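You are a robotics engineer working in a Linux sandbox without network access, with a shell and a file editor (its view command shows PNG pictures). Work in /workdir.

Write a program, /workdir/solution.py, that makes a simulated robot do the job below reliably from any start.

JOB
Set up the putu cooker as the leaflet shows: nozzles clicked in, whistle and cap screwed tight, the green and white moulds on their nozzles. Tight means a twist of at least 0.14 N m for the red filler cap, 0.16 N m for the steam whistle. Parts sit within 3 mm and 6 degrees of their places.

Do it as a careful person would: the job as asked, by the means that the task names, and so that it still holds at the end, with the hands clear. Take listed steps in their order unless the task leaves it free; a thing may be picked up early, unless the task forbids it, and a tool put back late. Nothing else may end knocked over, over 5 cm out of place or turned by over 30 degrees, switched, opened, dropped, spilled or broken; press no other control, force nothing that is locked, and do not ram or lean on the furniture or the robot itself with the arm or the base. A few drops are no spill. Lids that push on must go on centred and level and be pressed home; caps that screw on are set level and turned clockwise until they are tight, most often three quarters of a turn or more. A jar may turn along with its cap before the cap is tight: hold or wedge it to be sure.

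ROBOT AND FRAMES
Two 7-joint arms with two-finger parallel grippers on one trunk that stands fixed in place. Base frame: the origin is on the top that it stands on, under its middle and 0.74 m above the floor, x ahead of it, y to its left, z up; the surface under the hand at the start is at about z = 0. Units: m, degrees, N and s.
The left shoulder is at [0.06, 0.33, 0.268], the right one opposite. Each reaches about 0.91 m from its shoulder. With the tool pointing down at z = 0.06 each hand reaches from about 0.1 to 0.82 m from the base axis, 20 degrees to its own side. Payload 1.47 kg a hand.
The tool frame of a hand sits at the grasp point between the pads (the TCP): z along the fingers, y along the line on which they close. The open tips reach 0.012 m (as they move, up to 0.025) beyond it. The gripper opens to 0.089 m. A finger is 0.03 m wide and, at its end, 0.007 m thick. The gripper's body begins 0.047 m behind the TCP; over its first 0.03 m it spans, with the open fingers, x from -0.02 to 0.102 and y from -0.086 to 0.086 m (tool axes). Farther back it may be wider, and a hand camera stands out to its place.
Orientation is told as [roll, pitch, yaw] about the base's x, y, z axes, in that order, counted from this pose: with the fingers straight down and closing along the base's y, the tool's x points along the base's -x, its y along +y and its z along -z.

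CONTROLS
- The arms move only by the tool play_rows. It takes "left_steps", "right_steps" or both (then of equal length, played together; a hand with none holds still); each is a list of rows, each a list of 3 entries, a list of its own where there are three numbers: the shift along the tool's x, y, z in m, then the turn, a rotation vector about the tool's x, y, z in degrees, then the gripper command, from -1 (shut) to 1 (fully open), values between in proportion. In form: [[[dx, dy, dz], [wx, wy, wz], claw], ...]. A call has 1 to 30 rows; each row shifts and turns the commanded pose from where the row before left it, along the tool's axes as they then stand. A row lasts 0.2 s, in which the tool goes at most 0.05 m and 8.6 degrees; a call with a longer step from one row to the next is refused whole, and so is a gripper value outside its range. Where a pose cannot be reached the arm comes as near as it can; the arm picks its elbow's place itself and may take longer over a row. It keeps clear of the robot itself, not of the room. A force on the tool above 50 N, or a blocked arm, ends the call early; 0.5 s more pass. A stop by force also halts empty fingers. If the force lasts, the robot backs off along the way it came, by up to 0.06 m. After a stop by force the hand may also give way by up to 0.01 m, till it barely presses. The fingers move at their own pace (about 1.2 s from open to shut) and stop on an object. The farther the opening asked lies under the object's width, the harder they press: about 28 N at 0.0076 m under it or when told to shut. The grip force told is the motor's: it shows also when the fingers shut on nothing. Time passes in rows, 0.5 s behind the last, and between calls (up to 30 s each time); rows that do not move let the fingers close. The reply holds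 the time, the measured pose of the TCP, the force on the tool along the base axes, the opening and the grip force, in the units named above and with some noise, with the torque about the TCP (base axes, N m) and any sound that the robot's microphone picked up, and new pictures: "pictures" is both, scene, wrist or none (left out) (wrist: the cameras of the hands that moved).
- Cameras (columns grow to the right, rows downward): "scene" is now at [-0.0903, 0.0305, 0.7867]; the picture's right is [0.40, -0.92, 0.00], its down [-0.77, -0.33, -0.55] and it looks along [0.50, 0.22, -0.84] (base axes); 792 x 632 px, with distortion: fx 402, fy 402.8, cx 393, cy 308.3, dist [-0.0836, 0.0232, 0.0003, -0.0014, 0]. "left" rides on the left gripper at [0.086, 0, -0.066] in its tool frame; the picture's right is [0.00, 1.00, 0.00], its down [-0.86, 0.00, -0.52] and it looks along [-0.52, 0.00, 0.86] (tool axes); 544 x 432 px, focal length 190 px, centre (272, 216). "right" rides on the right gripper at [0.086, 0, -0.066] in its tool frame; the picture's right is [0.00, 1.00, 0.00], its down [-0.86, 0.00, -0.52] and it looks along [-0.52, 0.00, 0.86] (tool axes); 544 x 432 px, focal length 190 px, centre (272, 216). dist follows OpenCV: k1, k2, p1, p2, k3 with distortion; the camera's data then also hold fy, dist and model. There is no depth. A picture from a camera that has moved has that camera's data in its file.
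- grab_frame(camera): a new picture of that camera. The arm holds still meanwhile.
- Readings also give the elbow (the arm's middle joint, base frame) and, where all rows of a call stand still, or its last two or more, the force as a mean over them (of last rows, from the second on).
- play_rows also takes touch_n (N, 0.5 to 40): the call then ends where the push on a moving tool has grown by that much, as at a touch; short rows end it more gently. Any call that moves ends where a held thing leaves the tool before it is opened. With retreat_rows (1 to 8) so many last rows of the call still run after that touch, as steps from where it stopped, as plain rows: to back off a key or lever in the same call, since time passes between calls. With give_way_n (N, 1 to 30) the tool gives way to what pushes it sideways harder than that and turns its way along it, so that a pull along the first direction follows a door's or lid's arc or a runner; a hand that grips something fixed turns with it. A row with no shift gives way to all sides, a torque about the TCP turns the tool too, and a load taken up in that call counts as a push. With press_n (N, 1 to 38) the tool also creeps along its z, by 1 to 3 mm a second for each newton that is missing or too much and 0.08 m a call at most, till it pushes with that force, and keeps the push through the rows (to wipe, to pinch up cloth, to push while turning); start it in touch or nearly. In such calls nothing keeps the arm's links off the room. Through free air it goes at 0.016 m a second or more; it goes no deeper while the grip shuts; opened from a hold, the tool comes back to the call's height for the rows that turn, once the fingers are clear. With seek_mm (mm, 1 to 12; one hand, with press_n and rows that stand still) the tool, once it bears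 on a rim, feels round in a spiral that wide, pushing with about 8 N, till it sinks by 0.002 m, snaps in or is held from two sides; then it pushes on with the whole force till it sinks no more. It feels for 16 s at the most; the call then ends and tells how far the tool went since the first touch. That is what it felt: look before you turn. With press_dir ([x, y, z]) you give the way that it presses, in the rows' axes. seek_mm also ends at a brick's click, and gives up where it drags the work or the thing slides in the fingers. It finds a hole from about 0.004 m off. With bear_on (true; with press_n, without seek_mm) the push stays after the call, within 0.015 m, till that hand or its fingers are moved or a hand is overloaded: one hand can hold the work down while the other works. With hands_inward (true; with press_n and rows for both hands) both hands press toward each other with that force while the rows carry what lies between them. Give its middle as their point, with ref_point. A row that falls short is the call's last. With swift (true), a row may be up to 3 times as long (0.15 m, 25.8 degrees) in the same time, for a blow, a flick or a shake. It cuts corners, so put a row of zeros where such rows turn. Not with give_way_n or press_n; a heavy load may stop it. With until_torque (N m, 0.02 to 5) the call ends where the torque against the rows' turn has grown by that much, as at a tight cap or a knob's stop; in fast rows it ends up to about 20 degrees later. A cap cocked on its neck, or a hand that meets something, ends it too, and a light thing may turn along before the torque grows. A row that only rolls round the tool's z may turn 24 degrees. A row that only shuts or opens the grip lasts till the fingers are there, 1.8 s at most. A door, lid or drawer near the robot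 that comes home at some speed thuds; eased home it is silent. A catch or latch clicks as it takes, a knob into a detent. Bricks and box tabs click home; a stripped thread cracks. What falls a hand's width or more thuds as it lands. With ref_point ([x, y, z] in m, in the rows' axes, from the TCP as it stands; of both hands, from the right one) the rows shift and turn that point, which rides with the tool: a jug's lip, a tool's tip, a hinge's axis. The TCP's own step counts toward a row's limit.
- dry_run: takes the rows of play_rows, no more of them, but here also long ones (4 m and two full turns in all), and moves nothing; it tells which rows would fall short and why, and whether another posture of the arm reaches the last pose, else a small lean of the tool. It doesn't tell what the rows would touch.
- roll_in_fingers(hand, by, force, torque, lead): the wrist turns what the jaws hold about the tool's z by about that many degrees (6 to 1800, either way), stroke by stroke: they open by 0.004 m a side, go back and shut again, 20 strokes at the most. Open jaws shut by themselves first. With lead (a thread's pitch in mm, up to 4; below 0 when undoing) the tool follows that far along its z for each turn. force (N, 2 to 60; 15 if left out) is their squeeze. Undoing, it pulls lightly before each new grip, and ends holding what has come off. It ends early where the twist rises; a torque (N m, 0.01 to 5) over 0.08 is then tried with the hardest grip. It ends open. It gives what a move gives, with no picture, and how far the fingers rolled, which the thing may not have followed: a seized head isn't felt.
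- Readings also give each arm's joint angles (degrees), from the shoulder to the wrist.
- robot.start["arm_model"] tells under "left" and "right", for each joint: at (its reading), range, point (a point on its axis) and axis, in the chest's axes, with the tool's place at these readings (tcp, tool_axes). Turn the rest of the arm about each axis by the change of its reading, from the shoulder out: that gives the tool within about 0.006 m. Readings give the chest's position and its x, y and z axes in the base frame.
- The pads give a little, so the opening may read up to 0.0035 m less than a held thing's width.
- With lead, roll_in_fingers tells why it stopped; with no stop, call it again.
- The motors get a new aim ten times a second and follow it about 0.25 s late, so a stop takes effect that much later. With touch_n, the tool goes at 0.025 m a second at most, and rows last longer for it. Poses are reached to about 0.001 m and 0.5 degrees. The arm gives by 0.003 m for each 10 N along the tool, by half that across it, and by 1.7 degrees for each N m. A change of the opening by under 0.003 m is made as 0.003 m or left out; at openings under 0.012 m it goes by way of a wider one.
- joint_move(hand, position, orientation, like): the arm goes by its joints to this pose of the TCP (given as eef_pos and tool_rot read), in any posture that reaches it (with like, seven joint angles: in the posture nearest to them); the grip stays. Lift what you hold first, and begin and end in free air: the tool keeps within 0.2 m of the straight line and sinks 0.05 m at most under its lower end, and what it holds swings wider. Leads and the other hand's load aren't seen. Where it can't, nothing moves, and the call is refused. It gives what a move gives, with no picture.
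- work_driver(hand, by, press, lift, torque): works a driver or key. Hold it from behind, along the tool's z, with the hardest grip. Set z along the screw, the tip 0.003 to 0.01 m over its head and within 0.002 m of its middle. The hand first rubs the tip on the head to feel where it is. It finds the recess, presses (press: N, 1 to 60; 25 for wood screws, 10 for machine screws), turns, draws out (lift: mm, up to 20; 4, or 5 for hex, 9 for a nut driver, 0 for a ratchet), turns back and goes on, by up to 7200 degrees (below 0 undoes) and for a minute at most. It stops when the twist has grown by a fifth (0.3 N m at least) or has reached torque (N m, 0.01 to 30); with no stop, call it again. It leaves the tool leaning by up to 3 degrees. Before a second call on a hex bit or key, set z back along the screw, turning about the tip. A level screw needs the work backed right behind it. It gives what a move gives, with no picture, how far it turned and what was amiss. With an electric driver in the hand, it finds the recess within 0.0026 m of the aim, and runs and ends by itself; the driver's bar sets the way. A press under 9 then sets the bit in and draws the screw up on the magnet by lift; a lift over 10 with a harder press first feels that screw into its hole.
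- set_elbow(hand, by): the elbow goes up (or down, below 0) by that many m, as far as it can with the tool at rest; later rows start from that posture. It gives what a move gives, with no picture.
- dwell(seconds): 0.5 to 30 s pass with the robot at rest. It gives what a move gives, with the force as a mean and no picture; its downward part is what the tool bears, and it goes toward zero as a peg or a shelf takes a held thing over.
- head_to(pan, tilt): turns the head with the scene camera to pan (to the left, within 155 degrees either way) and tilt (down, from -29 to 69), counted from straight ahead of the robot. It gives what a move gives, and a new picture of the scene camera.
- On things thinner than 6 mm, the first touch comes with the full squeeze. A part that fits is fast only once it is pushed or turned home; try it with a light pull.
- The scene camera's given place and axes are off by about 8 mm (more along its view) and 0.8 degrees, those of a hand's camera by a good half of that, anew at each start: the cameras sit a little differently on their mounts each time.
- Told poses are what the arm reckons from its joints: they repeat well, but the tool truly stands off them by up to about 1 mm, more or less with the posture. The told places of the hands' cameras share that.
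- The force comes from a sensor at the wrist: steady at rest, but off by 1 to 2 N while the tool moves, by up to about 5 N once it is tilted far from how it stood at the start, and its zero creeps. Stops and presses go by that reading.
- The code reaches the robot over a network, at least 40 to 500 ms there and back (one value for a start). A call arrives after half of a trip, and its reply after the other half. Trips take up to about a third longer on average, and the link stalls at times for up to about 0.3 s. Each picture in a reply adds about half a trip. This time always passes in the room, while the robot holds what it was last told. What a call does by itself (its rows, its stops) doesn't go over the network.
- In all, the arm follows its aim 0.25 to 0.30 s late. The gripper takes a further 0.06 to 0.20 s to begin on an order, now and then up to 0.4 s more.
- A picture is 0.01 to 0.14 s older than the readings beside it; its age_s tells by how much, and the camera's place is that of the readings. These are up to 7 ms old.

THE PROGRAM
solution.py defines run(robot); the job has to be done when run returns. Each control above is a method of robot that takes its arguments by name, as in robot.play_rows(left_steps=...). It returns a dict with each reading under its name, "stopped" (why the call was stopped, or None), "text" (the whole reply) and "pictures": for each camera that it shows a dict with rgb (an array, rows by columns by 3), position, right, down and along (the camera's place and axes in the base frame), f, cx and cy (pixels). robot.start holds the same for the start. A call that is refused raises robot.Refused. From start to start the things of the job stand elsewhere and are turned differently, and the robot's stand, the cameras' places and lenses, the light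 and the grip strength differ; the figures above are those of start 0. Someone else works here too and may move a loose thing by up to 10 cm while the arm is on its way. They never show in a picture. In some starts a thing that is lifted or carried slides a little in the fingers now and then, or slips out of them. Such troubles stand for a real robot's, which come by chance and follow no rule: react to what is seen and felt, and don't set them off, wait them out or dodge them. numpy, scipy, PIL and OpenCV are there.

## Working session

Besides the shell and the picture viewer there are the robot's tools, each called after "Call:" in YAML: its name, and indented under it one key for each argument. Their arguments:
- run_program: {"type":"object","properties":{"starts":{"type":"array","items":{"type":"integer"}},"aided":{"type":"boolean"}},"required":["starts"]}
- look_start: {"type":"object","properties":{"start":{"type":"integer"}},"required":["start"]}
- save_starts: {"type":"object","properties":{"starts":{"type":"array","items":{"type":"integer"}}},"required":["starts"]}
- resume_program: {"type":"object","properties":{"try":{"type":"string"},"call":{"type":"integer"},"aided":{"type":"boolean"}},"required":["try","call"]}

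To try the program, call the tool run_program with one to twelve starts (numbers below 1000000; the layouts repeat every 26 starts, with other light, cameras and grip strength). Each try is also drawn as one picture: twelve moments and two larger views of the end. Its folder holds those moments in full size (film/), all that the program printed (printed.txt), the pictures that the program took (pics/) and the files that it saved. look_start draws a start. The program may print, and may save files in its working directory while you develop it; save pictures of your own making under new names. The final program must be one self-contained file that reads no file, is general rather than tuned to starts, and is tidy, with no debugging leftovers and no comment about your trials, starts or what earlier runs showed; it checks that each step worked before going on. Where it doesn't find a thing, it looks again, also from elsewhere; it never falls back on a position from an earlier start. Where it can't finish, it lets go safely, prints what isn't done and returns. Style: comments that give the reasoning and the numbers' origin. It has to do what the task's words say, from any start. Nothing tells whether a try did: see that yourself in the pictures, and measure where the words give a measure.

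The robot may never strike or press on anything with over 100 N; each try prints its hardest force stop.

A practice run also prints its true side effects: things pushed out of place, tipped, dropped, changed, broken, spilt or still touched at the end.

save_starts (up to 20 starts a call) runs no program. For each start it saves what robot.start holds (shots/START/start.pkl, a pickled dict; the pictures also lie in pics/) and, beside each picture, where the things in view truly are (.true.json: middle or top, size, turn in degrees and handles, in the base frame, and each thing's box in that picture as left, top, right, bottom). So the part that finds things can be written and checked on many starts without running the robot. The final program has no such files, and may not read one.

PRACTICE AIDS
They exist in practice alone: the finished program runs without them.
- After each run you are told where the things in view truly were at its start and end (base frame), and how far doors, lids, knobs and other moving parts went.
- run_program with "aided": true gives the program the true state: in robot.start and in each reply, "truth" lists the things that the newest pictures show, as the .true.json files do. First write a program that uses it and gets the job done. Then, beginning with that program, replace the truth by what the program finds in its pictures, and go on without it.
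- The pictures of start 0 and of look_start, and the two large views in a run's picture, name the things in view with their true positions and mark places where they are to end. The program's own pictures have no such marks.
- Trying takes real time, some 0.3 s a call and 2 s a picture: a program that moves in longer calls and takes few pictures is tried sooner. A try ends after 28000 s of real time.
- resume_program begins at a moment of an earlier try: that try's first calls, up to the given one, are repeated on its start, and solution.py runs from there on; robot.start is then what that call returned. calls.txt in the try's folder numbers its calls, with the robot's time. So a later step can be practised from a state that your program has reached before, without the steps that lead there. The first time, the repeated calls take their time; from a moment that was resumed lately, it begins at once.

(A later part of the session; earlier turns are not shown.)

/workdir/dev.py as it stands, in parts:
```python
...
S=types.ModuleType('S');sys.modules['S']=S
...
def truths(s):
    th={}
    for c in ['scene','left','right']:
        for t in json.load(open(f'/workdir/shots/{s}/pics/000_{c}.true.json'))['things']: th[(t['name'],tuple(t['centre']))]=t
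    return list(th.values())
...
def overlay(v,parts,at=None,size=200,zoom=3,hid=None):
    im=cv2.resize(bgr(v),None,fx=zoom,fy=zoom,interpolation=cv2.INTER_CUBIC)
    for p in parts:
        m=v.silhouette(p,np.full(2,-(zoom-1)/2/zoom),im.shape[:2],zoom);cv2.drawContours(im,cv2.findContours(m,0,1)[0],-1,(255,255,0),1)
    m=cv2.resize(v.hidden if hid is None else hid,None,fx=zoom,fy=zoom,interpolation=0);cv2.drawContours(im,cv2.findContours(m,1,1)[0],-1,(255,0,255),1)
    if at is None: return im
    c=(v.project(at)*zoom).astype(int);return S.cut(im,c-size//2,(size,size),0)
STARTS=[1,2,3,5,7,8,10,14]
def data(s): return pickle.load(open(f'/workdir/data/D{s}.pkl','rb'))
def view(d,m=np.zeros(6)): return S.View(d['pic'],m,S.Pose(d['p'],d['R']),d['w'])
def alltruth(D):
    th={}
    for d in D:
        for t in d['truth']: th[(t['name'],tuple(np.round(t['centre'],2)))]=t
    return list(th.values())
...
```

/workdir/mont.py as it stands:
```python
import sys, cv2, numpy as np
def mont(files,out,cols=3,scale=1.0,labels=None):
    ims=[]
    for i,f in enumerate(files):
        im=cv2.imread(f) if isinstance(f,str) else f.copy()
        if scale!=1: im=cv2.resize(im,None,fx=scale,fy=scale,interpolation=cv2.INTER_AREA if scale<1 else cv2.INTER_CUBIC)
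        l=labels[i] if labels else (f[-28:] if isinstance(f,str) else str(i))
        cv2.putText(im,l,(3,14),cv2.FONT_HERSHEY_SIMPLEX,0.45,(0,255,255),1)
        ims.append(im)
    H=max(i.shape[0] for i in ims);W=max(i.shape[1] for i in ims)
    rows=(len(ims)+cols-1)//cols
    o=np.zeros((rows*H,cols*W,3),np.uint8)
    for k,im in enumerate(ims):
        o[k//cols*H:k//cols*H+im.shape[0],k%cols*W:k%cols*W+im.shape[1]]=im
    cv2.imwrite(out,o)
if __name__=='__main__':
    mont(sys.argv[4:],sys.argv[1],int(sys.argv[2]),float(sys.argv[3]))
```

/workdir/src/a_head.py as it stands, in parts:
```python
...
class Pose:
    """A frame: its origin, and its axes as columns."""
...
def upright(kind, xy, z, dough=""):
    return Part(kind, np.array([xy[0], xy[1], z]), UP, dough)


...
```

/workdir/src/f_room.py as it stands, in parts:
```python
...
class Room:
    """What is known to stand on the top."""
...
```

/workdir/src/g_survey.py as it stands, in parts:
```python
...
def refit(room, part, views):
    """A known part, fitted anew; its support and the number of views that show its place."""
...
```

```bash
cd /workdir && cat src/e_arm.py src/f_room.py
```

```text
# ---------------------------------------------------------------- the arms

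class Chain:
    """An arm's kinematics from robot.start["arm_model"], for many postures at once."""

    def __init__(self, start, hand):
        model = start["arm_model"][hand]
        chest = Pose(np.array(start["chest position"]), np.array(start["chest axes"]).T)
        self.rest = np.array(model["at"])
        self.low, self.high = np.array(model["range"]).T
        self.points = chest.apply(model["point"])
        self.axes = unit(np.array(model["axis"]) @ chest.R.T)
        self.tool = chest @ Pose(np.array(model["tcp"]), Rotation.from_matrix(np.transpose(model["tool_axes"])).as_matrix())
        self.shoulder = self.points[0]

    def forward(self, joints):
        """For rows of joint angles: the TCP, the tool's axes, and each joint's point and axis."""
        R, shift = np.tile(np.eye(3), (len(joints), 1, 1)), np.zeros((len(joints), 3))
        points, axes = [], []
        for point, axis, angle in zip(self.points, self.axes, np.radians(joints - self.rest).T):
            points.append(R @ point + shift)
            axes.append(R @ axis)
            R = R @ Rotation.from_rotvec(np.outer(angle, axis)).as_matrix()
            shift = points[-1] - R @ point
        return R @ self.tool.p + shift, R @ self.tool.R, np.stack(points, 1), np.stack(axes, 1)

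    def pose(self, joints):
        p, R = self.forward(joints[None])[:2]
        return Pose(p[0], R[0])

    def posture(self, azimuth, roll=0.):
        """The tool down, 0.29 out from the shoulder and 0.36 high: above everything on the top."""
        return np.array([azimuth * self.axes[0, 2], -35, 0, 124, 0, 91, roll])

    def raised(self, joints):
        """That posture, turned as these joints are at the shoulder and the wrist."""
        return self.posture(joints[0] * self.axes[0, 2], joints[6])

    def solve(self, p, R):
        """Joint angles for rows of tool poses, with the elbow straight up; NaN where there are none.

        Damped Newton steps; a turn of 1 rad counts as 0.25 m. The angles keep 3 degrees from
        their stops, so that the arm can still make small corrections.
        """
        wrist = p - .25 * R[:, :, 2] - self.shoulder
        joints = np.array([self.posture(a) for a in np.degrees(np.arctan2(wrist[:, 1], wrist[:, 0]))])
        now = self.forward(joints)[1]
        joints[:, 6] = -np.degrees(np.arctan2((R[:, :, 0] * now[:, :, 1]).sum(1), (R[:, :, 0] * now[:, :, 0]).sum(1)))
        joints[:, 6] *= -np.sign(self.axes[6] @ self.tool.R[:, 2])
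        free, left = [0, 1, 3, 4, 5, 6], np.arange(len(p))
        for _ in range(40):
            tcp, now, points, axes = self.forward(joints[left])
            twist = Rotation.from_matrix(R[left] @ now.transpose(0, 2, 1)).as_rotvec()
            error = np.hstack([p[left] - tcp, .25 * twist])
            rates = np.concatenate([np.cross(axes, tcp[:, None] - points), .25 * axes], 2)[:, free]
            step = np.degrees(np.linalg.solve(rates @ rates.transpose(0, 2, 1) + 1e-4 * np.eye(6),
                                              rates @ error[..., None])[..., 0])
            joints[np.ix_(left, free)] += step * np.minimum(1, 20 / (np.abs(step).max(1, keepdims=True) + 1e-9))
            left = left[np.linalg.norm(error, axis=1) > 2e-4]
            if not len(left):
                break
        joints[left] = np.nan
        joints[:, [0, 6]] = (joints[:, [0, 6]] + 180) % 360 - 180
        joints[~((joints > self.low + 3) & (joints < self.high - 3)).all(1)] = np.nan
        return joints


def grip_command(width):
    return float(np.clip(width / .0445 - 1, -1, 1))


class Arm:
    """One arm with its gripper and camera.

    Rows count from the commanded pose, which the readings don't give, so it is kept here as aim.
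    """

    def __init__(self, robot, hand):
        self.robot, self.hand = robot, hand
        self.chain = Chain(robot.start, hand)
        self.mount, self.calibrated = np.zeros(6), False
        self.held = None        # the part between the fingers, in the tool frame
        self.note(robot.start)
        self.aim, self.opening = self.pose, self.width

    def note(self, reply):
        def reading(name):
            return np.array(reply[f"{self.hand}_{name}"], float)

        turned = Rotation.from_euler("xyz", reading("tool_rot"), degrees=True).as_matrix()
        self.pose = Pose(reading("eef_pos"), turned @ TOOL_DOWN)
        self.joints, self.force = reading("joint angles"), reading("ft_force")
        self.width = float(reading("gripper_width"))
        self.reply, self.stopped = reply, reply.get("stopped")

    def rows(self, target, step, swing=8.):
        """Rows from the aim straight to target, each at most step long and swing degrees."""
        twist = Rotation.from_matrix(self.aim.R.T @ target.R).as_rotvec(degrees=True)
        way = target.p - self.aim.p
        count = max(1, math.ceil(np.linalg.norm(way) / step), math.ceil(np.linalg.norm(twist) / swing))
        axes = [self.aim.R @ Rotation.from_rotvec(twist * k / count, degrees=True).as_matrix() for k in range(count)]
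        return [[(way @ R / count).tolist(), (twist / count).tolist(), grip_command(self.opening)] for R in axes]

    def line(self, target, step=.025, **options):
        """Go straight to target. False if the move was stopped on its way."""
        rows = self.rows(target, step)
        for first in range(0, len(rows), 30):
            self.note(self.robot.play_rows(**{f"{self.hand}_steps": rows[first:first + 30]}, **options))
            if self.stopped:
                self.aim = self.pose
                return False
        self.aim = target
        return True

    def shift(self, by, step=.025, **options):
        return self.line(self.aim.shifted(by), step, **options)

    def grip(self, opening):
        """Open or shut the fingers; the row lasts till they are there."""
        self.opening = opening
        self.line(self.aim)

    def swing(self, joints):
        """Go by the joints to this posture. False if the move was stopped on its way."""
        target = self.chain.pose(joints)
        try:
            self.note(self.robot.joint_move(hand=self.hand, position=target.p.tolist(),
                                            orientation=target.rpy().tolist(), like=joints.tolist()))
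        except self.robot.Refused as refusal:
            raise Setback(f"the robot refused a move: {refusal}") from None
        self.aim = self.pose if self.stopped else target
        return not self.stopped

    def view(self):
        picture = self.robot.grab_frame(camera=self.hand)["pictures"][self.hand]
        return View(picture, self.mount, self.pose, self.width)


# ---------------------------------------------------------------- keeping clear

def box_distance(offsets, half):
    """Signed distance from a box with these half sizes, for offsets from its middle."""
    beyond = np.abs(offsets) - half
    return np.linalg.norm(np.maximum(beyond, 0), axis=-1) + np.minimum(beyond.max(-1), 0)


@dataclass(frozen=True, eq=False)
class Block:
    """A box that stands on the top, grown by a radius."""
    base: Pose
    half: tuple
    height: float
    radius: float = 0.

    def distance(self, points):
        return box_distance((points - self.base.p) @ self.base.R, [*self.half, self.height]) - self.radius

    def corners(self):
        return self.base.apply(lattice(*[[-h, h] for h in self.half], [0, self.height]))

    def rim(self):
        """Points along its upper edges, which could cut into the side of a finger."""
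        ends = np.array([(-1, -1), (1, -1), (1, 1), (-1, 1), (-1, -1)]) * self.half
        xy = np.vstack([np.linspace(a, b, 30, endpoint=False) for a, b in zip(ends, ends[1:])])
        return self.base.apply(np.column_stack([xy, np.full(len(xy), self.height)]))


def hand_boxes(width, held=None):
    """The hand as boxes (low corner, high corner) in the tool frame; it is symmetric in y."""
    knuckle = width / 2 + .042
    boxes = [(block.min(0), block.max(0)) for block in finger_blocks(width)[3:]]
    boxes += [((-.020, -knuckle, -.085), (.022, knuckle, -.047)),      # palm
              ((-.040, -.050, -.170), (.040, .050, -.077)),            # motor
              ((.020, -.032, -.130), (.104, .032, -.047))]             # camera
    if held:
        boxes.append((held.cloud().min(0), held.cloud().max(0)))
    return np.array(boxes)


def hand_distance(boxes, points):
    """The least distance of each row of points (tool frame) from the hand."""
    folded = points.astype(np.float32)
    folded[..., 1] = np.abs(folded[..., 1])
    return np.min([box_distance(folded - (low + high) / 2, (high - low) / 2).min(-1)
                   for low, high in boxes.astype(np.float32)], axis=0)


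class Room:
    """What is known to stand on the top."""

    def __init__(self, shoulders):
        # The arms' columns and the head's pole, as they measure in the pictures.
        self.robot = [Block(flat_pose(*s[:2], 0), (0, 0), .28, .065) for s in shoulders]
        self.robot.append(Block(flat_pose(-.03, 0, 0), (.03, 0), .85, .06))
        self.boiler = self.board = self.tray = None     # their poses
        self.back = None        # the x at which the shelves and the leaflet begin
        self.loose = []
        self.fitted = []        # parts on the boiler, in its frame

    def on_boiler(self):
        return [part.moved(self.boiler) for part in FITTINGS + self.fitted] if self.boiler else []

    def pegs(self):
        return [upright("peg", xy, BOARD_Z).moved(self.board) for xy in PEGS] if self.board else []

    def supports(self):
        """The flat things that a part may lie on."""
        sizes = ((self.boiler, LID_HALF, LID_Z), (self.board, BOARD_HALF, BOARD_Z),
                 (self.tray, (TRAY_HALF, TRAY_HALF), TRAY_Z))
        return [Block(*size) for size in sizes if size[0]]

    def blocks(self):
        blocks = self.robot + self.supports()
        if self.boiler:
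            blocks.append(Block(self.boiler, (BOILER_HALF[0], .04), LID_Z - .012))      # the handles
        if self.back:
            blocks.append(Block(flat_pose(self.back + 1, 0, 0), (1, 2), FURNITURE_Z))
            blocks.append(Block(flat_pose(self.back + 1.15, 0, 0), (1, 2), FURNITURE_Z + .1))   # the wall
        return blocks

    def cloud(self, without=None):
        parts = [part for part in self.loose + self.pegs() + self.on_boiler() if part is not without]
        return np.vstack([np.empty((0, 3))] + [part.cloud() for part in parts] + [b.rim() for b in self.supports()])

    def ground(self, xy):
        """The height of the surface at this place."""
        return max([b.height for b in self.supports() if b.distance(np.array([xy[0], xy[1], 0])) < 0] + [0.])

    def hidden(self, view, point, kind, without=None):
        """The pixels of a view that tell nothing about a part of this kind at this point.

        That is what stands before it, and what has its colour, since no edge shows against that.
        """
        way = view.camera.p - point
        masks = [part for part in self.loose + self.pegs() + self.on_boiler() if part is not without
                 and (COLOURS.get(part.kind) == COLOURS[kind] or (part.centre - point) @ way > 0)]
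        sight = point + np.outer(np.linspace(.2, 1, 20), way)
        walls = [Block(block.base, (.05, .05), block.height) for block in self.robot] + self.supports()
        return view.cover(masks, [wall.corners() for wall in walls
                                  if wall.height > point[2] + .02 and wall.distance(sight).min() < .02])

    def clearance(self, p, R, width, held=None, without=None):
        """The gap between the hand and everything else, for rows of tool poses; 0.05 at the most."""
        boxes = hand_boxes(width, held)
        corners = np.vstack([lattice(*box.T) for box in boxes])
        corners = np.vstack([corners, corners * [1, -1, 1]])
        points = p[:, None] + corners @ R.transpose(0, 2, 1)
        gap = np.minimum(points[..., 2].min(1), .05)
        for block in self.blocks():
            gap = np.minimum(gap, block.distance(points).min(1))
        cloud = self.cloud(without)
        for first in range(0, len(p), 50):
            rows = slice(first, first + 50)
            span = points[rows].reshape(-1, 3)
            near = cloud[((cloud > span.min(0) - .05) & (cloud < span.max(0) + .05)).all(1)]
            if len(near):
                gap[rows] = np.minimum(gap[rows], hand_distance(boxes, (near - p[rows, None]) @ R[rows]))
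        return gap

    def arm_clearance(self, chain, joints):
        """The same for the forearm and the wrist, taken as balls 0.06 in radius."""
        tcp, R, points, _ = chain.forward(joints)
        balls = np.stack([points[:, 3], (points[:, 3] + points[:, 5]) / 2, points[:, 5], points[:, 6],
                          tcp - .2 * R[:, :, 2]], 1)
        return np.min([balls[..., 2]] + [block.distance(balls) for block in self.blocks()], axis=(0, 2)) - .06

    def reach(self, chain, p, R):
        """Joint angles for rows of tool poses; NaN where the arm can't get there or has no room."""
        joints = chain.solve(p, R) if len(p) else np.empty((0, 7))
        found = np.flatnonzero(np.isfinite(joints[:, 0]))
        if len(found):
            joints[found[self.arm_clearance(chain, joints[found]) < .005]] = np.nan
        return joints


# ---------------------------------------------------------------- getting about

def between(start, end, step):
    """Postures from start (left out) to end, no joint turning by more than step from one to the next."""
    return np.linspace(start, end, 1 + max(1, math.ceil(np.max(np.abs(end - start) / step))))[1:]


def route(room, arm, start, goal, cramped):
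    """The postures by which to swing from start to goal with 25 mm to spare, or None.

    From a cramped start it is enough that the gap never narrows on the way to that margin.
    """
    over_start, over_goal = arm.chain.raised(start), arm.chain.raised(goal)
    for stops in ([], [over_start], [over_goal], [over_start, over_goal]):
        stops = [start, *stops, goal]
        path = np.vstack([start] + [between(a, b, 4) for a, b in zip(stops, stops[1:])])
        p, R = arm.chain.forward(path)[:2]
        spare = np.minimum(room.clearance(p, R, arm.width, arm.held) - .025, room.arm_clearance(arm.chain, path))
        if (spare >= (np.minimum(np.maximum.accumulate(spare) - .002, 0) if cramped else 0)).all():
            # In short legs the robot's own path can't stray far from the checked one.
            return np.vstack([between(a, b, [60, 30, 60, 30, 45, 40, 120]) for a, b in zip(stops, stops[1:])])
    return None


def travel(room, arm, target):
    """Bring the tool to a pose: straight up as far as needed, over by the joints, straight down."""
    lifts = np.array([0, .04, .08, .13, .2])
    starts, goals = (arm.chain.solve(end.p + np.outer(lifts, UP), np.tile(end.R, (len(lifts), 1, 1)))
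                     for end in (arm.aim, target))
    starts[0] = arm.joints
    ways = sorted(product(np.flatnonzero(np.isfinite(starts[:, 0])), np.flatnonzero(np.isfinite(goals[:, 0]))), key=sum)
    for cramped, (rise, drop) in product((False, True), ways):
        legs = route(room, arm, starts[rise], goals[drop], cramped)
        if legs is not None:
            break
    else:
        raise Setback("there is no free way for the arm")
    arrived = (rise == 0 or arm.shift(lifts[rise] * UP)) and all(arm.swing(leg) for leg in legs)
    if not (arrived and (drop == 0 or arm.line(target))):
        raise Setback(f"the arm was stopped on its way: {arm.stopped}")
    if np.linalg.norm(arm.pose.p - target.p) > .004:
        arm.aim = arm.pose
        raise Setback("the arm fell short")


def park(room, arm):
    """Turn an arm out to its own side. 0.44 out, its upper arm stands upright, out of the other's way."""
    azimuth = math.copysign(100, arm.chain.shoulder[1])
    rest = Pose(arm.chain.shoulder + .44 * direction(90, azimuth) + .1 * UP, turn(UP, azimuth + 180) @ TOOL_DOWN)
    if np.linalg.norm(arm.pose.p - rest.p) > .02:
        travel(room, arm, rest)


def outlooks(room, arm, point, distance, count, slant=22):
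    """Tool poses from which the hand camera sees a point, from sides as different as can be.

    The ray to the point leans by slant from the tool's z; at 22 it passes above the fingers. The
    tool points down if it can; it leans for a point close to the shoulder or far from it.
    """
    outward = unit((point - arm.chain.shoulder) * [1, 1, 0])
    choices = lattice(np.arange(0, 360, 15), [0, 15, 30, -15, -30], [1, 1.25, 1.6])
    R = np.array([turn(np.cross(UP, outward), lean) @ turn(UP, yaw) @ TOOL_DOWN for yaw, lean, _ in choices])
    rays = R @ direction(slant, 180)
    p = point - rays * distance * choices[:, 2:] - R @ HAND_CAMERA
    joints = room.reach(arm.chain, p, R)
    cost = np.abs(choices[:, 1]) / 40 + choices[:, 2] - 1 + np.abs(joints[:, 6]) / 3000
    cost[~(room.clearance(p, R, arm.width, arm.held) > .03) | np.isnan(cost) | (rays[:, 2] > -.55)] = np.inf
    chosen = []
    while len(chosen) < count and np.isfinite(cost).any():
        chosen.append(cost.argmin())
        cost = cost + 2 * np.exp(-np.linalg.norm(R[:, :, 0] - R[chosen[-1], :, 0], axis=1) / .7)
        cost[chosen[-1]] = np.inf
    chosen.sort(key=lambda k: joints[k, 6] * (1 if arm.joints[6] < 0 else -1))
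    return [Pose(p[k], R[k]) for k in chosen]


def look(room, arm, point, distance, count, slant=22):
    """Views of a point from up to count sides."""
    views = []
    for pose in outlooks(room, arm, point, distance, count, slant):
        try:
            travel(room, arm, pose)
        except Setback:
            continue
        views.append(arm.view())
    return views
```

```bash
cd /workdir && cat src/g_survey.py dev.py build.py t7.py
```

```text
# ---------------------------------------------------------------- finding the board and the parts

def flattened(views, images, xs, ys, z):
    """The mean of the views' images on the level z, and how many views show each cell."""
    seen = [view.rectified(image, xs, ys, z) for view, image in zip(views, images)]
    count = sum(known.astype(np.float32) for _, known in seen)
    return sum(values * known for values, known in seen) / np.maximum(count, 1), count


def find_board(views, centre, reach, yaws):
    """The pose of the wooden rectangle with no wood round it, or None."""
    xs, ys = grid_about(centre, reach + .2)
    wood, _ = flattened(views, [view.wood for view in views], xs, ys, BOARD_Z)
    inner = np.round(np.multiply(BOARD_HALF, 2 / CELL)).astype(int)[::-1] | 1
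    outer, best = inner + 20, (.45, None)
    for yaw in yaws:
        # Resample so that the board's axes run along the rows and columns.
        R, middle = turn(UP, yaw)[:2, :2], (np.array(wood.shape) - 1) / 2
        warp = np.column_stack([R[::-1, ::-1], (middle - R @ middle)[::-1]])
        turned = cv2.warpAffine(wood, warp, wood.shape[::-1], flags=cv2.INTER_LINEAR | cv2.WARP_INVERSE_MAP)
        within, around = (cv2.boxFilter(turned, -1, tuple(size), normalize=False) for size in (inner, outer))
        score = within / inner.prod() - (around - within) / (outer.prod() - inner.prod())
        cell = np.unravel_index(score.argmax(), score.shape)
        if score[cell] > best[0]:
            best = score[cell], flat_pose(*([xs[0], ys[0]] + (R @ (cell - middle) + middle) * CELL), yaw)
    if best[1] is None:
        return None

    def paleness(board):
        """The pegs are paler than the board, and stand on one half of it."""
        rims = board.apply(np.vstack([circle(.008, PROFILES["peg"][-1, 1] + BOARD_Z, 12) + [*xy, 0] for xy in PEGS]))
        return sum((sample(view.grey, view.project(rims)) * view.shows(rims)).sum()
                   / max(view.shows(rims).sum(), 1) for view in views)

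    return max(best[1], best[1] @ flat_pose(0, 0, 180), key=paleness)


def find_back(views, board):
    """The x at which the shelves begin, or None.

    Laid flat, wood that stands higher shows farther from the camera, so the nearest wood behind
    the board is the foot of a shelf.
    """
    xs, ys = grid_about(board.p + [.35, -.1, 0], (.2, .4))
    wood, _ = flattened(views, [view.wood for view in views], xs, ys, 0)
    off_board = Block(board, BOARD_HALF, BOARD_Z).distance(lattice(xs, ys, [0])).reshape(wood.shape) > .025
    solid = cv2.erode(((wood > .45) & off_board).astype(np.uint8), np.ones((5, 5), np.uint8))
    rows = np.flatnonzero(solid.any(1))
    return xs[rows[0]] - 2 * CELL if len(rows) else None


def dough_at(part, views, hidden):
    """The colour of the dough that the views show at the mould's top; "" if they show none there."""
    disc = part.pose.apply(np.vstack([circle(r, part.height, 12) for r in (.003, .006, .009)]))
    votes = {"": .4}
    for view, mask in zip(views, hidden):
        if unit(view.camera.p - part.top) @ part.axis > .35 and view.shows(disc, mask).all():
            uv = view.project(disc)
            green = sample(view.green, uv)
            # White dough is about as bright as the top; the mould's open foot is dark or yellow.
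            white = ramp(sample(view.grey, uv) / np.median(view.grey), .6, .9) * (1 - sample(view.brass, uv)) * (1 - green)
            for name, share in (("green", green.mean()), ("white", white.mean())):
                votes[name] = max(votes.get(name, 0), share)
    return max(votes, key=votes.get)


def finished(room, part, views, hidden):
    """A fitted part set exactly upright if it nearly is, with its dough; and its support.

    A part that would float or be sunk into what it lies on has no support.
    """
    score = support(part, views, hidden)[0]
    if part.kind == "mould":
        ends = [part, part.centred(part.centre, -part.axis)]
        ends = [replace(end, dough=dough_at(end, views, hidden)) for end in ends]
        part = max(ends, key=lambda end: (bool(end.dough), end.axis[2] > .5))
        part = replace(part, dough=part.dough or ends[0].dough)
    if part.tilt < 10:
        level = fit_part(part.centred(part.centre, UP), views, hidden, (3, 2), slack=(.02,) * 3 + (0,) * 3)
        level_score = support(level, views, hidden)[0]
        if level_score > score - .08:
            part, score = level, level_score
    gap = min(point[2] - room.ground(point) for point in part.rings(8).reshape(-1, 3))
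    return part, score if -.008 < gap < .02 else 0.


def refit(room, part, views):
    """A known part, fitted anew; its support and the number of views that show its place."""
    hidden = [room.hidden(view, part.centre, part.kind, part) for view in views]
    count = support(part, views, hidden)[1]
    if count < 2:
        return part, 0., count
    fit, score = finished(room, fit_part(part, views, hidden), views, hidden)
    return replace(fit, dough=fit.dough or part.dough), score, count


def colour_spots(room, views, centre, reach):
    """Places at which all views show a part's colour that no known part explains: (score, point, colour)."""
    xs, ys = (values[::2] for values in grid_about(centre, reach))
    known = [part for part in room.loose + room.pegs() + room.on_boiler() if part.kind not in ("socket", "neck")]
    free = [1 - view.cover(known) for view in views]
    ground = np.zeros(len(xs) * len(ys))
    for block in room.supports():
        ground[block.distance(lattice(xs, ys, [0])) < 0] = block.height
    spots = []
    for colour, height in product(("red", "yellow"), (.010, .020, .032)):
        points = np.column_stack([lattice(xs, ys), ground + height])
        total = count = 0
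        for view, unexplained in zip(views, free):
            image = view.red if colour == "red" else np.maximum(view.brass, view.bamboo)
            shown = view.shows(points, 1 - unexplained)
            total, count = total + sample(image, view.project(points)) * shown, count + shown
        score = np.where((count >= 2) & (points[:, 0] < room.back + .02), total / np.maximum(count + .3, 1), 0)
        score = cv2.blur(score.reshape(len(xs), len(ys)).astype(np.float32), (3, 3))
        peak = ((score >= grown(score, 3)) & (score > .5)).ravel()
        spots += [(value, point, colour) for value, point in zip(score.ravel()[peak], points[peak])]
    return sorted(spots, key=lambda spot: -spot[0])


def identify(room, views, point, colour):
    """The part that best explains a spot of colour, and its support."""
    views = sorted((v for v in views if v.shows(point[None])[0]), key=lambda v: -v.scale(point))[:4]
    ground, best = room.ground(point), (None, 0.)
    for kind in (kind for kind in SEAT_Z if COLOURS[kind] == colour):
        hidden = [room.hidden(view, point, kind) for view in views]
        levels = ground + np.arange(.014 if kind == "mould" else .004, .043, .003)
        part, _ = match_part(kind, views, hidden, point, .024 if kind == "mould" else .018, levels)
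        best = max(best, finished(room, part, views, hidden), key=lambda entry: entry[1])
    return best


def notice(room, views, centre, reach):
    """Bring the list of loose parts up to date within reach of a place. Returns those seen there now."""
    def refit_all(least):
        seen = []
        for part in [p for p in room.loose if (np.abs(p.centre - centre)[:2] < reach).all()]:
            fit, score, count = refit(room, part, views)
            if count >= 2:
                room.loose.remove(part)
            if score > least:
                room.loose.append(fit)
                seen.append(fit)
        return seen

    refit_all(.55)
    tried = []
    for _ in range(16):
        spots = [spot for spot in colour_spots(room, views, centre, reach)
                 if all(np.linalg.norm((spot[1] - point)[:2]) > .015 for point in tried)]
        if not spots:
            break
        tried.append(spots[0][1])
        part, score = identify(room, views, *spots[0][1:])
        if score > .35 and all(np.linalg.norm(part.centre - other.centre) > .015 for other in room.loose):
            room.loose.append(part)
    # Parts that hide each other fit better now that all of them are known.
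    return refit_all(.45)
import pickle,json,glob,types,sys,time,cv2,numpy as np
from mont import mont
np.set_printoptions(precision=4,suppress=True,linewidth=170)
S=types.ModuleType('S');sys.modules['S']=S
exec(compile(''.join(open(f).read() for f in sorted(glob.glob('/workdir/src/*.py'))),'S','exec'),S.__dict__)
from scipy.spatial.transform import Rotation as Rot
def toolpose(d,h): return S.Pose(np.array(d[h+'_eef_pos']),Rot.from_euler('xyz',d[h+'_tool_rot'],degrees=True).as_matrix()@S.TOOL_DOWN)
def start(s): return pickle.load(open(f'/workdir/shots/{s}/start.pkl','rb'))
def truths(s):
    th={}
    for c in ['scene','left','right']:
        for t in json.load(open(f'/workdir/shots/{s}/pics/000_{c}.true.json'))['things']: th[(t['name'],tuple(t['centre']))]=t
    return list(th.values())
def bgr(v): return np.clip(v.rgb[:,:,::-1],0,255).astype(np.uint8).copy()
def overlay(v,parts,at=None,size=200,zoom=3,hid=None):
    im=cv2.resize(bgr(v),None,fx=zoom,fy=zoom,interpolation=cv2.INTER_CUBIC)
    for p in parts:
        m=v.silhouette(p,np.full(2,-(zoom-1)/2/zoom),im.shape[:2],zoom);cv2.drawContours(im,cv2.findContours(m,0,1)[0],-1,(255,255,0),1)
    m=cv2.resize(v.hidden if hid is None else hid,None,fx=zoom,fy=zoom,interpolation=0);cv2.drawContours(im,cv2.findContours(m,1,1)[0],-1,(255,0,255),1)
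    if at is None: return im
    c=(v.project(at)*zoom).astype(int);return S.cut(im,c-size//2,(size,size),0)
STARTS=[1,2,3,5,7,8,10,14]
def data(s): return pickle.load(open(f'/workdir/data/D{s}.pkl','rb'))
def view(d,m=np.zeros(6)): return S.View(d['pic'],m,S.Pose(d['p'],d['R']),d['w'])
def alltruth(D):
    th={}
    for d in D:
        for t in d['truth']: th[(t['name'],tuple(np.round(t['centre'],2)))]=t
    return list(th.values())
def one(D,n): return [t for t in alltruth(D) if t['name']==n][0]
import glob,sys
src=''.join(open(f).read() for f in sorted(glob.glob('/workdir/src/*.py')))
for extra in sys.argv[1:]: src+='\n\n'+open(extra).read()
compile(src,'solution','exec');open('/workdir/solution.py','w').write(src);print(len(src.splitlines()),'lines')
from dev import *
cal=pickle.load(open('data/mounts.pkl','rb'));ims=[]
KIND={'steam nozzle':'nozzle','steam whistle':'whistle','red filler cap':'cap'}
def report(room,parts,T,views):
    out=[]
    for p in parts:
        t=min(T,key=lambda t:np.linalg.norm(p.centre-t['centre']));k=KIND.get(t['name'],'mould');e=(p.centre-t['centre'])*1e3
        sc=S.refit(room,p,views)[1]
        bad=k!=p.kind or np.abs(e).max()>2.2 or abs(p.tilt-t['tilt'])>5 or (k=='mould' and (not p.dough or p.dough not in t['name']))
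        out.append(f"{'!!' if bad else ''}{p.dough[:1]}{p.kind[:3]} {np.abs(e).max():.1f} {p.tilt:.0f}/{t['tilt']} {sc:.2f}")
    return '; '.join(out)
for s in ([int(a) for a in sys.argv[1:]] or STARTS):
    D=data(s);b=one(D,'nozzle board');m=cal[s,'left'][0];room=S.Room([np.array([.06,.33,.268]),np.array([.06,-.33,.268])]);room.boiler=S.Pose(*cal[s,'left'][1:])
    T=[t for t in alltruth(D) if t['name'].startswith(('steam','red f','bamboo'))]
    V=[view(d,m) for d in D if d['tag']=='over'];t=time.time();mid=np.mean([v.tool.p for v in V],0)
    B=S.find_board(V,mid,.4,np.arange(0,180,3));room.board=B;room.back=S.find_back(V,B);t1=time.time()-t
    t=time.time();P=S.notice(room,V,mid,np.array([.3,.6]));print(s,'over',round(time.time()-t,1),len(P),report(room,P,T,V))
    V=[view(d,m) for d in D if d['tag']=='board'];B=room.board=S.find_board(V,B.p,.02,B.yaw+np.arange(-4,4.1,.5))
    print('  board',((B.p-b['centre'])[:2]*1e3).round(1),round(B.yaw-b['yaw'],1),'back',round(room.back,3),round(t1,1))
    t=time.time();P=S.notice(room,V,B.p,.22);print('  near',round(time.time()-t,1),len(P),report(room,P,T,V))
    out=[]
    for k in range(6):
        V=[view(d,m) for d in D if d['tag']==f'part{k}']
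        if not V: continue
        c=V[0].tool.apply(S.HAND_CAMERA+S.direction(30,180)*.16);P=S.notice(room,V,c,.03);out.append(report(room,P,T,V))
    print('  close',' | '.join(out))
    d=[d for d in D if d['tag']=='tray'];V=[view(x,cal[s,x['hand']][0]) for x in d];tr=one(D,'mould tray');room.loose=[p for p in room.loose if p.kind!='mould']
    t=time.time();P=S.notice(room,V,np.array(tr['centre']),.12);print('  tray',round(time.time()-t,1),report(room,P,T,V))
```

```bash
cd /workdir && cat x1.py | head -120; cat x2.py; cat mont.py; python3 -c "
import json
print(json.dumps(json.load(open('shots/0/pics/000_scene.true.json')),indent=0)[:200])
from dev import *
for t in truths(0): print(t)
"
```

```text
np.set_printoptions(precision=4,suppress=True,linewidth=170)
BO=flat_pose(.3815,.1491,88.12)
def down(yaw): return turn(UP,yaw)@TOOL_DOWN
def jm(A,P):
    q=A.chain.solve(P.p[None],P.R[None])[0]
    assert np.isfinite(q[0]),P
    A.swing(q)
def show(A,tag):
    d=A.reply
    extra=[l[:90] for l in d['text'].split('\n') if not l.startswith(('left','right','chest','head','time_s','stopped in'))]
    print(tag,d['time_s'],A.pose.p,A.pose.rpy().round(1),'F',A.force,'T',d[A.hand+'_wrist_torque'],'w',A.width,'STOP' if A.stopped else '',extra,[k for k in d if 'sound' in k or 'hear' in k])
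def truth(A,name,near=None,quiet=False):
    d=A.robot.grab_frame(camera=A.hand);T=[t for t in d['truth'] if name in t['name']]
    if near is not None: T.sort(key=lambda t:np.linalg.norm(np.array(t['centre'][:2])-near[:2]))
    if not quiet: print('  truth',name,[(t['centre'],t['yaw'],t['tilt'],t['foot_top_z']) for t in T[:1]])
    return np.array(T[0]['centre']) if T else None
def run(robot):
    L,Rr=Arm(robot,'left'),Arm(robot,'right');L.mount=np.array([0.0014,-0.0025,-0.001,-0.0017,-0.0039,-0.0051])
    Rr.swing(Rr.chain.posture(-60));show(Rr,'park')
    # nozzle
    c=np.array([.405,.365,.029])
    jm(L,Pose(c+[0,0,.15],down(-90)));L.grip(.045)
    for _ in range(3):
        L.line(Pose(np.r_[c[:2],.085],down(-90)));robot.dwell(seconds=2);c=truth(L,'nozzle',c)
    L.line(Pose(np.r_[c[:2],.085],down(-90)))
    L.line(Pose(np.r_[c[:2],.0515],down(-90)));L.grip(0);show(L,'shut');L.shift([0,0,.13])
    s=BO.apply([0,.04,0]);L.line(Pose(np.r_[s[:2],.18],down(-90)));L.line(Pose(np.r_[s[:2],.146],down(-90)));show(L,'above');truth(L,'nozzle',s)
    L.shift([0,0,-.03],.004,touch_n=2);show(L,'touch');truth(L,'nozzle',s)
    for f in (8,15,22,30,37):
        L.shift([0,0,-.018],.001,touch_n=f);show(L,f'press{f}');truth(L,'nozzle',s)
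        if 'click' in L.reply['text']: print(L.reply['text'][-400:],{k:v for k,v in L.reply.items() if not k.startswith(('left','right','text','truth','pict','chest'))})
    L.shift([0,0,.003],.0005,touch_n=3);show(L,'pull');truth(L,'nozzle',s);truth(L,'boiler')
    L.grip(.045);L.shift([0,0,.08]);truth(L,'nozzle',s)
    # whistle
    c=np.array([.19,.535,.02]);jm(L,Pose(c+[.06,0,.15],down(-90)));c=truth(L,'whistle')
    vs=[]
    for yaw in (-90,180,90):
        jm(L,Pose(np.r_[c[:2],.11]+.02*direction(90,yaw+180),down(yaw)));vs.append(L.view())
    c=truth(L,'whistle')
    W,sc=match_part('whistle',vs,[v.hidden for v in vs],c,.008,np.arange(.008,.03,.003));print(W,W.centre,W.tilt,sc)
    a=W.axis;e=unit(-UP+a*a[2]);th=math.radians(65)
    z=-a*math.cos(th)+e*math.sin(th);x=a*math.sin(th)+e*math.cos(th);R=np.column_stack([x,np.cross(z,x),z])
    corner=W.foot+a*.028;ground=min(W.rings()[...,2].ravel());print('ground',ground)
    corner[2]=max(ground,0)+.003
    G=Pose(corner-x*.015-z*tip_depth(.03),R);print(G.p,G.rpy())
    jm(L,G.shifted([0,0,.08]));L.grip(.032);L.line(G,.01,touch_n=4);show(L,'down');L.grip(0);show(L,'shut')
    held=W.moved(L.pose.inverse());print(held);L.shift([0,0,.16]);truth(L,'whistle')
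    v=L.view();h2=fit_part(held.moved(L.pose),[v],[v.hidden]).moved(L.pose.inverse());print(h2)
    s=BO.apply([*STUD,.108])
    Rz=Rotation.align_vectors([UP,[0,-1,0]],[held.axis,[0,0,1.]],weights=[1e6,1])[0].as_matrix()
    P=Pose(s-Rz@held.foot,Rz);print(P.p,P.rpy())
    jm(L,P.shifted([0,0,.07]));L.line(P);show(L,'above');truth(L,'whistle')
    L.shift([0,0,-.02],.004,touch_n=2);show(L,'touch');truth(L,'whistle');print(held.moved(L.pose).foot)
    L.shift([0,0,-.01],.001,touch_n=6);show(L,'touch');truth(L,'whistle')
    L.grip(.04);truth(L,'whistle');L.shift([0,0,.07]);robot.dwell(seconds=2);truth(L,'whistle')
    jm(L,Pose(np.r_[s[:2],.21],down(-90)));c=truth(L,'whistle');L.grip(.045)
    L.line(Pose(np.r_[s[:2],.127],down(-90)),.01,touch_n=4);show(L,'down')
    for by in (30,100,200,720):
        L.note(robot.roll_in_fingers(hand='left',by=by,force=30,torque=.25,lead=2));L.aim=L.pose;show(L,f'roll{by}');truth(L,'whistle');truth(L,'boiler')
        if L.stopped: break
    L.opening=L.width;L.shift([0,0,.1]);L.swing(L.chain.posture(60))
    # mould
    c=np.array([.38,-.069,.072]);jm(Rr,Pose(c+[0,0,.12],down(90)));Rr.grip(.055);Rr.line(Pose(c,down(90)));Rr.grip(0);Rr.shift([0,0,.16])
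    s=BO.apply([0,.04,0]);Rr.line(Pose(np.r_[s[:2],.23],down(90)));Rr.line(Pose(np.r_[s[:2],.198],down(90)));truth(Rr,'green',s)
    Rr.shift([0,0,-.04],.004,touch_n=2);show(Rr,'touch');truth(Rr,'green',s)
    for f in (6,12,20):
        Rr.shift([0,0,-.018],.001,touch_n=f);show(Rr,f'press{f}');truth(Rr,'green',s)
    Rr.shift([0,0,.003],.0005,touch_n=3);show(Rr,'pull');truth(Rr,'green',s)
    Rr.shift([0,0,-.01],.001,touch_n=3)
    Rr.grip(.055);Rr.shift([0,0,.08]);truth(Rr,'green',s)
import pickle,time
def run(robot):
    L,Rr=Arm(robot,'left'),Arm(robot,'right');room=Room([a.chain.shoulder for a in (L,Rr)]);D=[]
    def scene(tag):
        d=robot.grab_frame(camera='scene');D.append(dict(tag=tag,hand='scene',pic=d['pictures']['scene'],truth=d['truth']));return d['truth']
    def shots(A,tag,point,dist,n,slant=22):
        t=time.time();P=outlooks(room,A,np.array(point,float),dist,n,slant);T=[]
        if len(P)<n: print('only',len(P),A.hand,tag)
        for p in P:
            try: travel(room,A,p)
            except Setback as e: print(tag,A.hand,e,p.p.round(3),p.rpy().round());continue
            d=robot.grab_frame(camera=A.hand);T=d['truth'];D.append(dict(tag=tag,hand=A.hand,pic=d['pictures'][A.hand],p=A.pose.p,R=A.pose.R,w=A.width,truth=T))
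        return T
    def small(T): return [t for t in T if t['name'].startswith(('steam','red','bamboo'))]
    def blocker(t): return upright('mould' if 'bamboo' in t['name'] else 'nozzle',t['centre'],.012)
    sc=robot.start['pictures']['scene'];mid=np.array(sc['position'])-np.array(sc['along'])*sc['position'][2]/sc['along'][2];room.back=mid[0]+.15
    park(room,Rr)
    for dy in (.22,-.22): shots(L,'over',mid+[0,dy,0],.45,2)
    T=sum([d['truth'] for d in D],robot.start['truth']);one=lambda n:[t for t in T if t['name']==n][0]
    b=one('putu boiler');room.boiler=flat_pose(*b['centre'][:2],b['yaw']);bd=one('nozzle board');room.board=flat_pose(*bd['centre'][:2],bd['yaw'])
    room.back=.555 if bd['centre'][0]>.26 else .405;room.loose=[blocker(t) for t in small(T)];tr=one('mould tray')
    shots(L,'boiler',room.boiler.p+[0,0,.1],.16,5);shots(L,'boiler2',room.boiler.apply([.05,0,.1]),.14,1,33)
    shots(L,'board',room.board.p,.28,4)
    seen={}
    for t in small(D[-1]['truth']+D[-2]['truth']+D[-3]['truth']): seen[tuple(np.round(t['centre'],2))]=t
    for k,t in enumerate(t for t in seen.values() if 'bamboo' not in t['name']):
        shots(L,f'part{k}',t['centre'],.16,3 if k%2 else 2,30)
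    park(room,L)
    A=Rr if np.linalg.norm(np.array(b['centre'][:2])-Rr.chain.shoulder[:2])<.68 else L
    if A is Rr: shots(A,'boiler',room.boiler.p+[0,0,.1],.16,5)
    shots(A,'tray',np.r_[tr['centre'][:2],.05],.22,3)
    park(room,A);pickle.dump(D,open('D.pkl','wb'));print(len(D),'views',L.reply['time_s'],Rr.reply['time_s'])
import sys, cv2, numpy as np
def mont(files,out,cols=3,scale=1.0,labels=None):
    ims=[]
    for i,f in enumerate(files):
        im=cv2.imread(f) if isinstance(f,str) else f.copy()
        if scale!=1: im=cv2.resize(im,None,fx=scale,fy=scale,interpolation=cv2.INTER_AREA if scale<1 else cv2.INTER_CUBIC)
        l=labels[i] if labels else (f[-28:] if isinstance(f,str) else str(i))
        cv2.putText(im,l,(3,14),cv2.FONT_HERSHEY_SIMPLEX,0.45,(0,255,255),1)
        ims.append(im)
    H=max(i.shape[0] for i in ims);W=max(i.shape[1] for i in ims)
    rows=(len(ims)+cols-1)//cols
    o=np.zeros((rows*H,cols*W,3),np.uint8)
    for k,im in enumerate(ims):
        o[k//cols*H:k//cols*H+im.shape[0],k%cols*W:k%cols*W+im.shape[1]]=im
    cv2.imwrite(out,o)
if __name__=='__main__':
    mont(sys.argv[4:],sys.argv[1],int(sys.argv[2]),float(sys.argv[3]))
{
"time_s": 0.0,
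"things": [
{
"name": "putu boiler",
"centre": [
0.381,
0.149,
0.052
],
"size": [
0.262,
0.17,
0.103
],
"yaw": 88.0,
"tilt": 0,
"foot_top_z": [
0.0,
0.103
],
"box": [
365,
248,
491,
3
{'name': 'putu boiler', 'centre': [0.381, 0.149, 0.052], 'size': [0.262, 0.17, 0.103], 'yaw': 88.0, 'tilt': 0, 'foot_top_z': [0.0, 0.103], 'box': [246, 91, 415, 206]}
{'name': 'bamboo mould of green dough', 'centre': [0.38, -0.069, 0.042], 'size': [0.036, 0.036, 0.074], 'yaw': -86.0, 'tilt': 0, 'foot_top_z': [0.005, 0.079], 'box': [180, 137, 213, 166]}
{'name': 'bamboo mould of white dough', 'centre': [0.46, -0.064, 0.042], 'size': [0.036, 0.036, 0.074], 'yaw': -86.0, 'tilt': 0, 'foot_top_z': [0.005, 0.079], 'box': [194, 177, 222, 208]}
{'name': 'bamboo mould of white dough', 'centre': [0.465, -0.143, 0.042], 'size': [0.036, 0.036, 0.074], 'yaw': -86.0, 'tilt': 0, 'foot_top_z': [0.005, 0.079], 'box': [152, 179, 186, 210]}
{'name': 'bamboo mould of green dough', 'centre': [0.386, -0.149, 0.042], 'size': [0.036, 0.036, 0.074], 'yaw': -86.0, 'tilt': 0, 'foot_top_z': [0.005, 0.079], 'box': [132, 140, 173, 169]}
{'name': 'steam nozzle', 'centre': [0.405, 0.365, 0.029], 'size': [0.04, 0.04, 0.037], 'yaw': 83.0, 'tilt': 0, 'foot_top_z': [0.01, 0.047], 'box': [417, 151, 441, 172]}
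{'name': 'steam nozzle', 'centre': [0.473, 0.493, 0.029], 'size': [0.04, 0.04, 0.037], 'yaw': 93.0, 'tilt': 0, 'foot_top_z': [0.01, 0.047], 'box': [464, 185, 488, 202]}
{'name': 'steam nozzle', 'centre': [0.212, 0.463, 0.029], 'size': [0.04, 0.04, 0.037], 'yaw': 90.0, 'tilt': 0, 'foot_top_z': [0.01, 0.047], 'box': [539, 22, 544, 42]}
{'name': 'steam nozzle', 'centre': [0.32, 0.544, 0.029], 'size': [0.04, 0.04, 0.037], 'yaw': 48.0, 'tilt': 0, 'foot_top_z': [0.01, 0.047], 'box': [540, 110, 544, 123]}
{'name': 'red filler cap', 'centre': [0.305, 0.46, 0.019], 'size': [0.037, 0.037, 0.017], 'yaw': -83.0, 'tilt': 0, 'foot_top_z': [0.01, 0.027], 'box': [492, 88, 526, 114]}
{'name': 'steam whistle', 'centre': [0.195, 0.531, 0.021], 'size': [0.027, 0.027, 0.06], 'yaw': 69.0, 'tilt': 97, 'foot_top_z': [0.004, 0.039]}
{'name': 'packed snack box', 'centre': [0.651, 0.4, 0.229], 'size': [0.16, 0.12, 0.055], 'yaw': -90.0, 'tilt': 0, 'foot_top_z': [0.201, 0.256], 'box': [418, 304, 544, 375]}
{'name': 'nozzle board', 'centre': [0.329, 0.47, 0.012], 'size': [0.25, 0.29, 0.024], 'yaw': -95.0, 'tilt': 0, 'foot_top_z': [0.0, 0.024], 'box': [396, 0, 544, 195]}
{'name': 'packed snack box', 'centre': [0.655, 0.596, 0.174], 'size': [0.16, 0.12, 0.055], 'yaw': -87.0, 'tilt': 0, 'foot_top_z': [0.146, 0.201], 'box': [498, 279, 544, 320]}
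{'name': 'packed snack box', 'centre': [0.661, 0.398, 0.174], 'size': [0.16, 0.12, 0.055], 'yaw': -92.0, 'tilt': 0, 'foot_top_z': [0.146, 0.201], 'box': [400, 281, 512, 318]}
{'name': 'mould tray', 'centre': [0.423, -0.106, 0.007], 'size': [0.17, 0.17, 0.014], 'yaw': -86.0, 'tilt': 0, 'foot_top_z': [0.0, 0.014], 'box': [132, 120, 236, 208]}
```

View /workdir/start0/pics/000_scene.png

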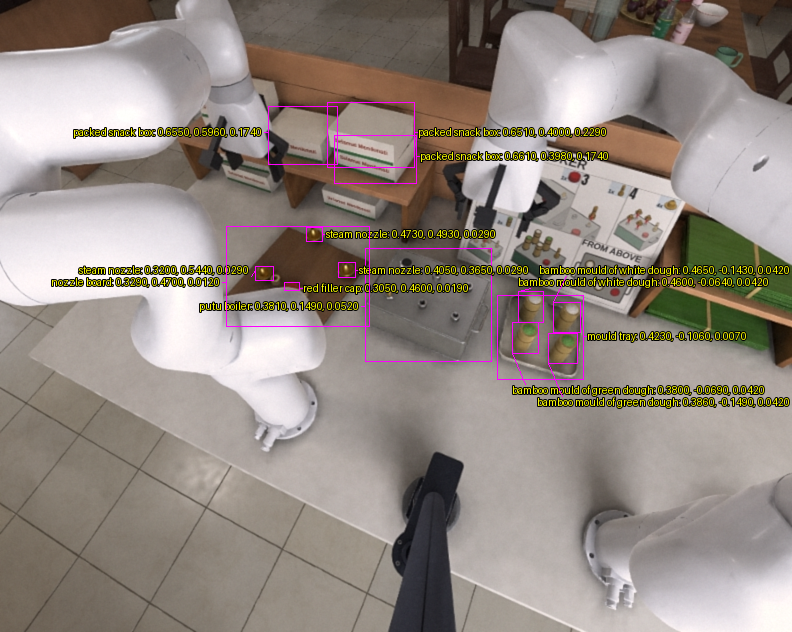

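```bash
cd /workdir && cat > t8.py <<'EOF'
from dev import *
cal=pickle.load(open('data/mounts.pkl','rb'));ims=[]
for s in STARTS:
    D=data(s);d=[d for d in D if d['tag']=='tray'];V=[view(x,cal[s,x['hand']][0]) for x in d]
    T=[t for t in alltruth(D) if t['name'].startswith('bamboo')]
    room=S.Room([np.array([.06,.33,.268]),np.array([.06,-.33,.268])]);room.boiler=S.Pose(*cal[s,'left'][1:]);room.back=.55
    room.loose=[S.upright('mould',t['centre'],.005) for t in T]
    E=[]
    for p in room.loose:
        f,sc,n=S.refit(room,p,V);E.append(np.r_[(f.centre-p.centre)*1e3,sc].round(1))
    print(s,d[0]['hand'],*E)
    if s in (1,5):
        for v in V: ims.append(overlay(v,room.loose,np.mean([p.centre for p in room.loose],0),size=620,zoom=3))
mont(ims,'m.png',3,.8)
EOF
python3 t8.py
```

```text
1 right [-0.4 -0.3 -3.3  0.9] [-0.5 -0.7 -3.6  0.8] [-0.7 -0.6 -3.3  0.8] [-0.7 -0.3 -3.1  0.9]
2 right [ 0.6  0.7 -4.3  0.9] [ 0.9  0.4 -3.8  0.9] [ 0.9  0.2 -4.   0.8] [ 0.4  0.6 -4.2  0.9]
3 right [-0.7 -0.7 -3.2  0.9] [-0.8 -0.5 -2.9  0.9] [ 0.6 -0.7 -3.3  0.9] [ 0.5 -1.  -3.4  0.9]
5 right [ 0.1  0.1 -2.7  0.8] [-0.1  0.1 -2.7  0.8] [ 0.1  0.6 -3.1  0.8] [ 0.4 -0.6 -2.8  0.9]
7 right [ 0.2  0.2 -4.1  0.9] [ 0.9  0.3 -4.2  0.9] [ 0.3 -0.7 -4.3  0.9] [-0.7  0.4 -4.2  0.9]
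8 left [-0.5  0.5 -3.   0.8] [-0.6 -0.6 -3.   0.9] [-1.4 -0.2 -3.4  0.8] [-1.5  0.6 -3.2  0.8]
10 right [ 0.1  0.5 -3.   0.9] [-0.1  0.3 -2.9  0.9] [-0.3  0.6 -2.6  0.9] [-0.1 -0.2 -3.   0.9]
14 right [ 0.3  0.1 -3.2  0.9] [ 0.3 -0.1 -2.9  0.9] [-0.4  0.  -3.   0.9] [-0.6 -0.2 -3.2  0.9]
```

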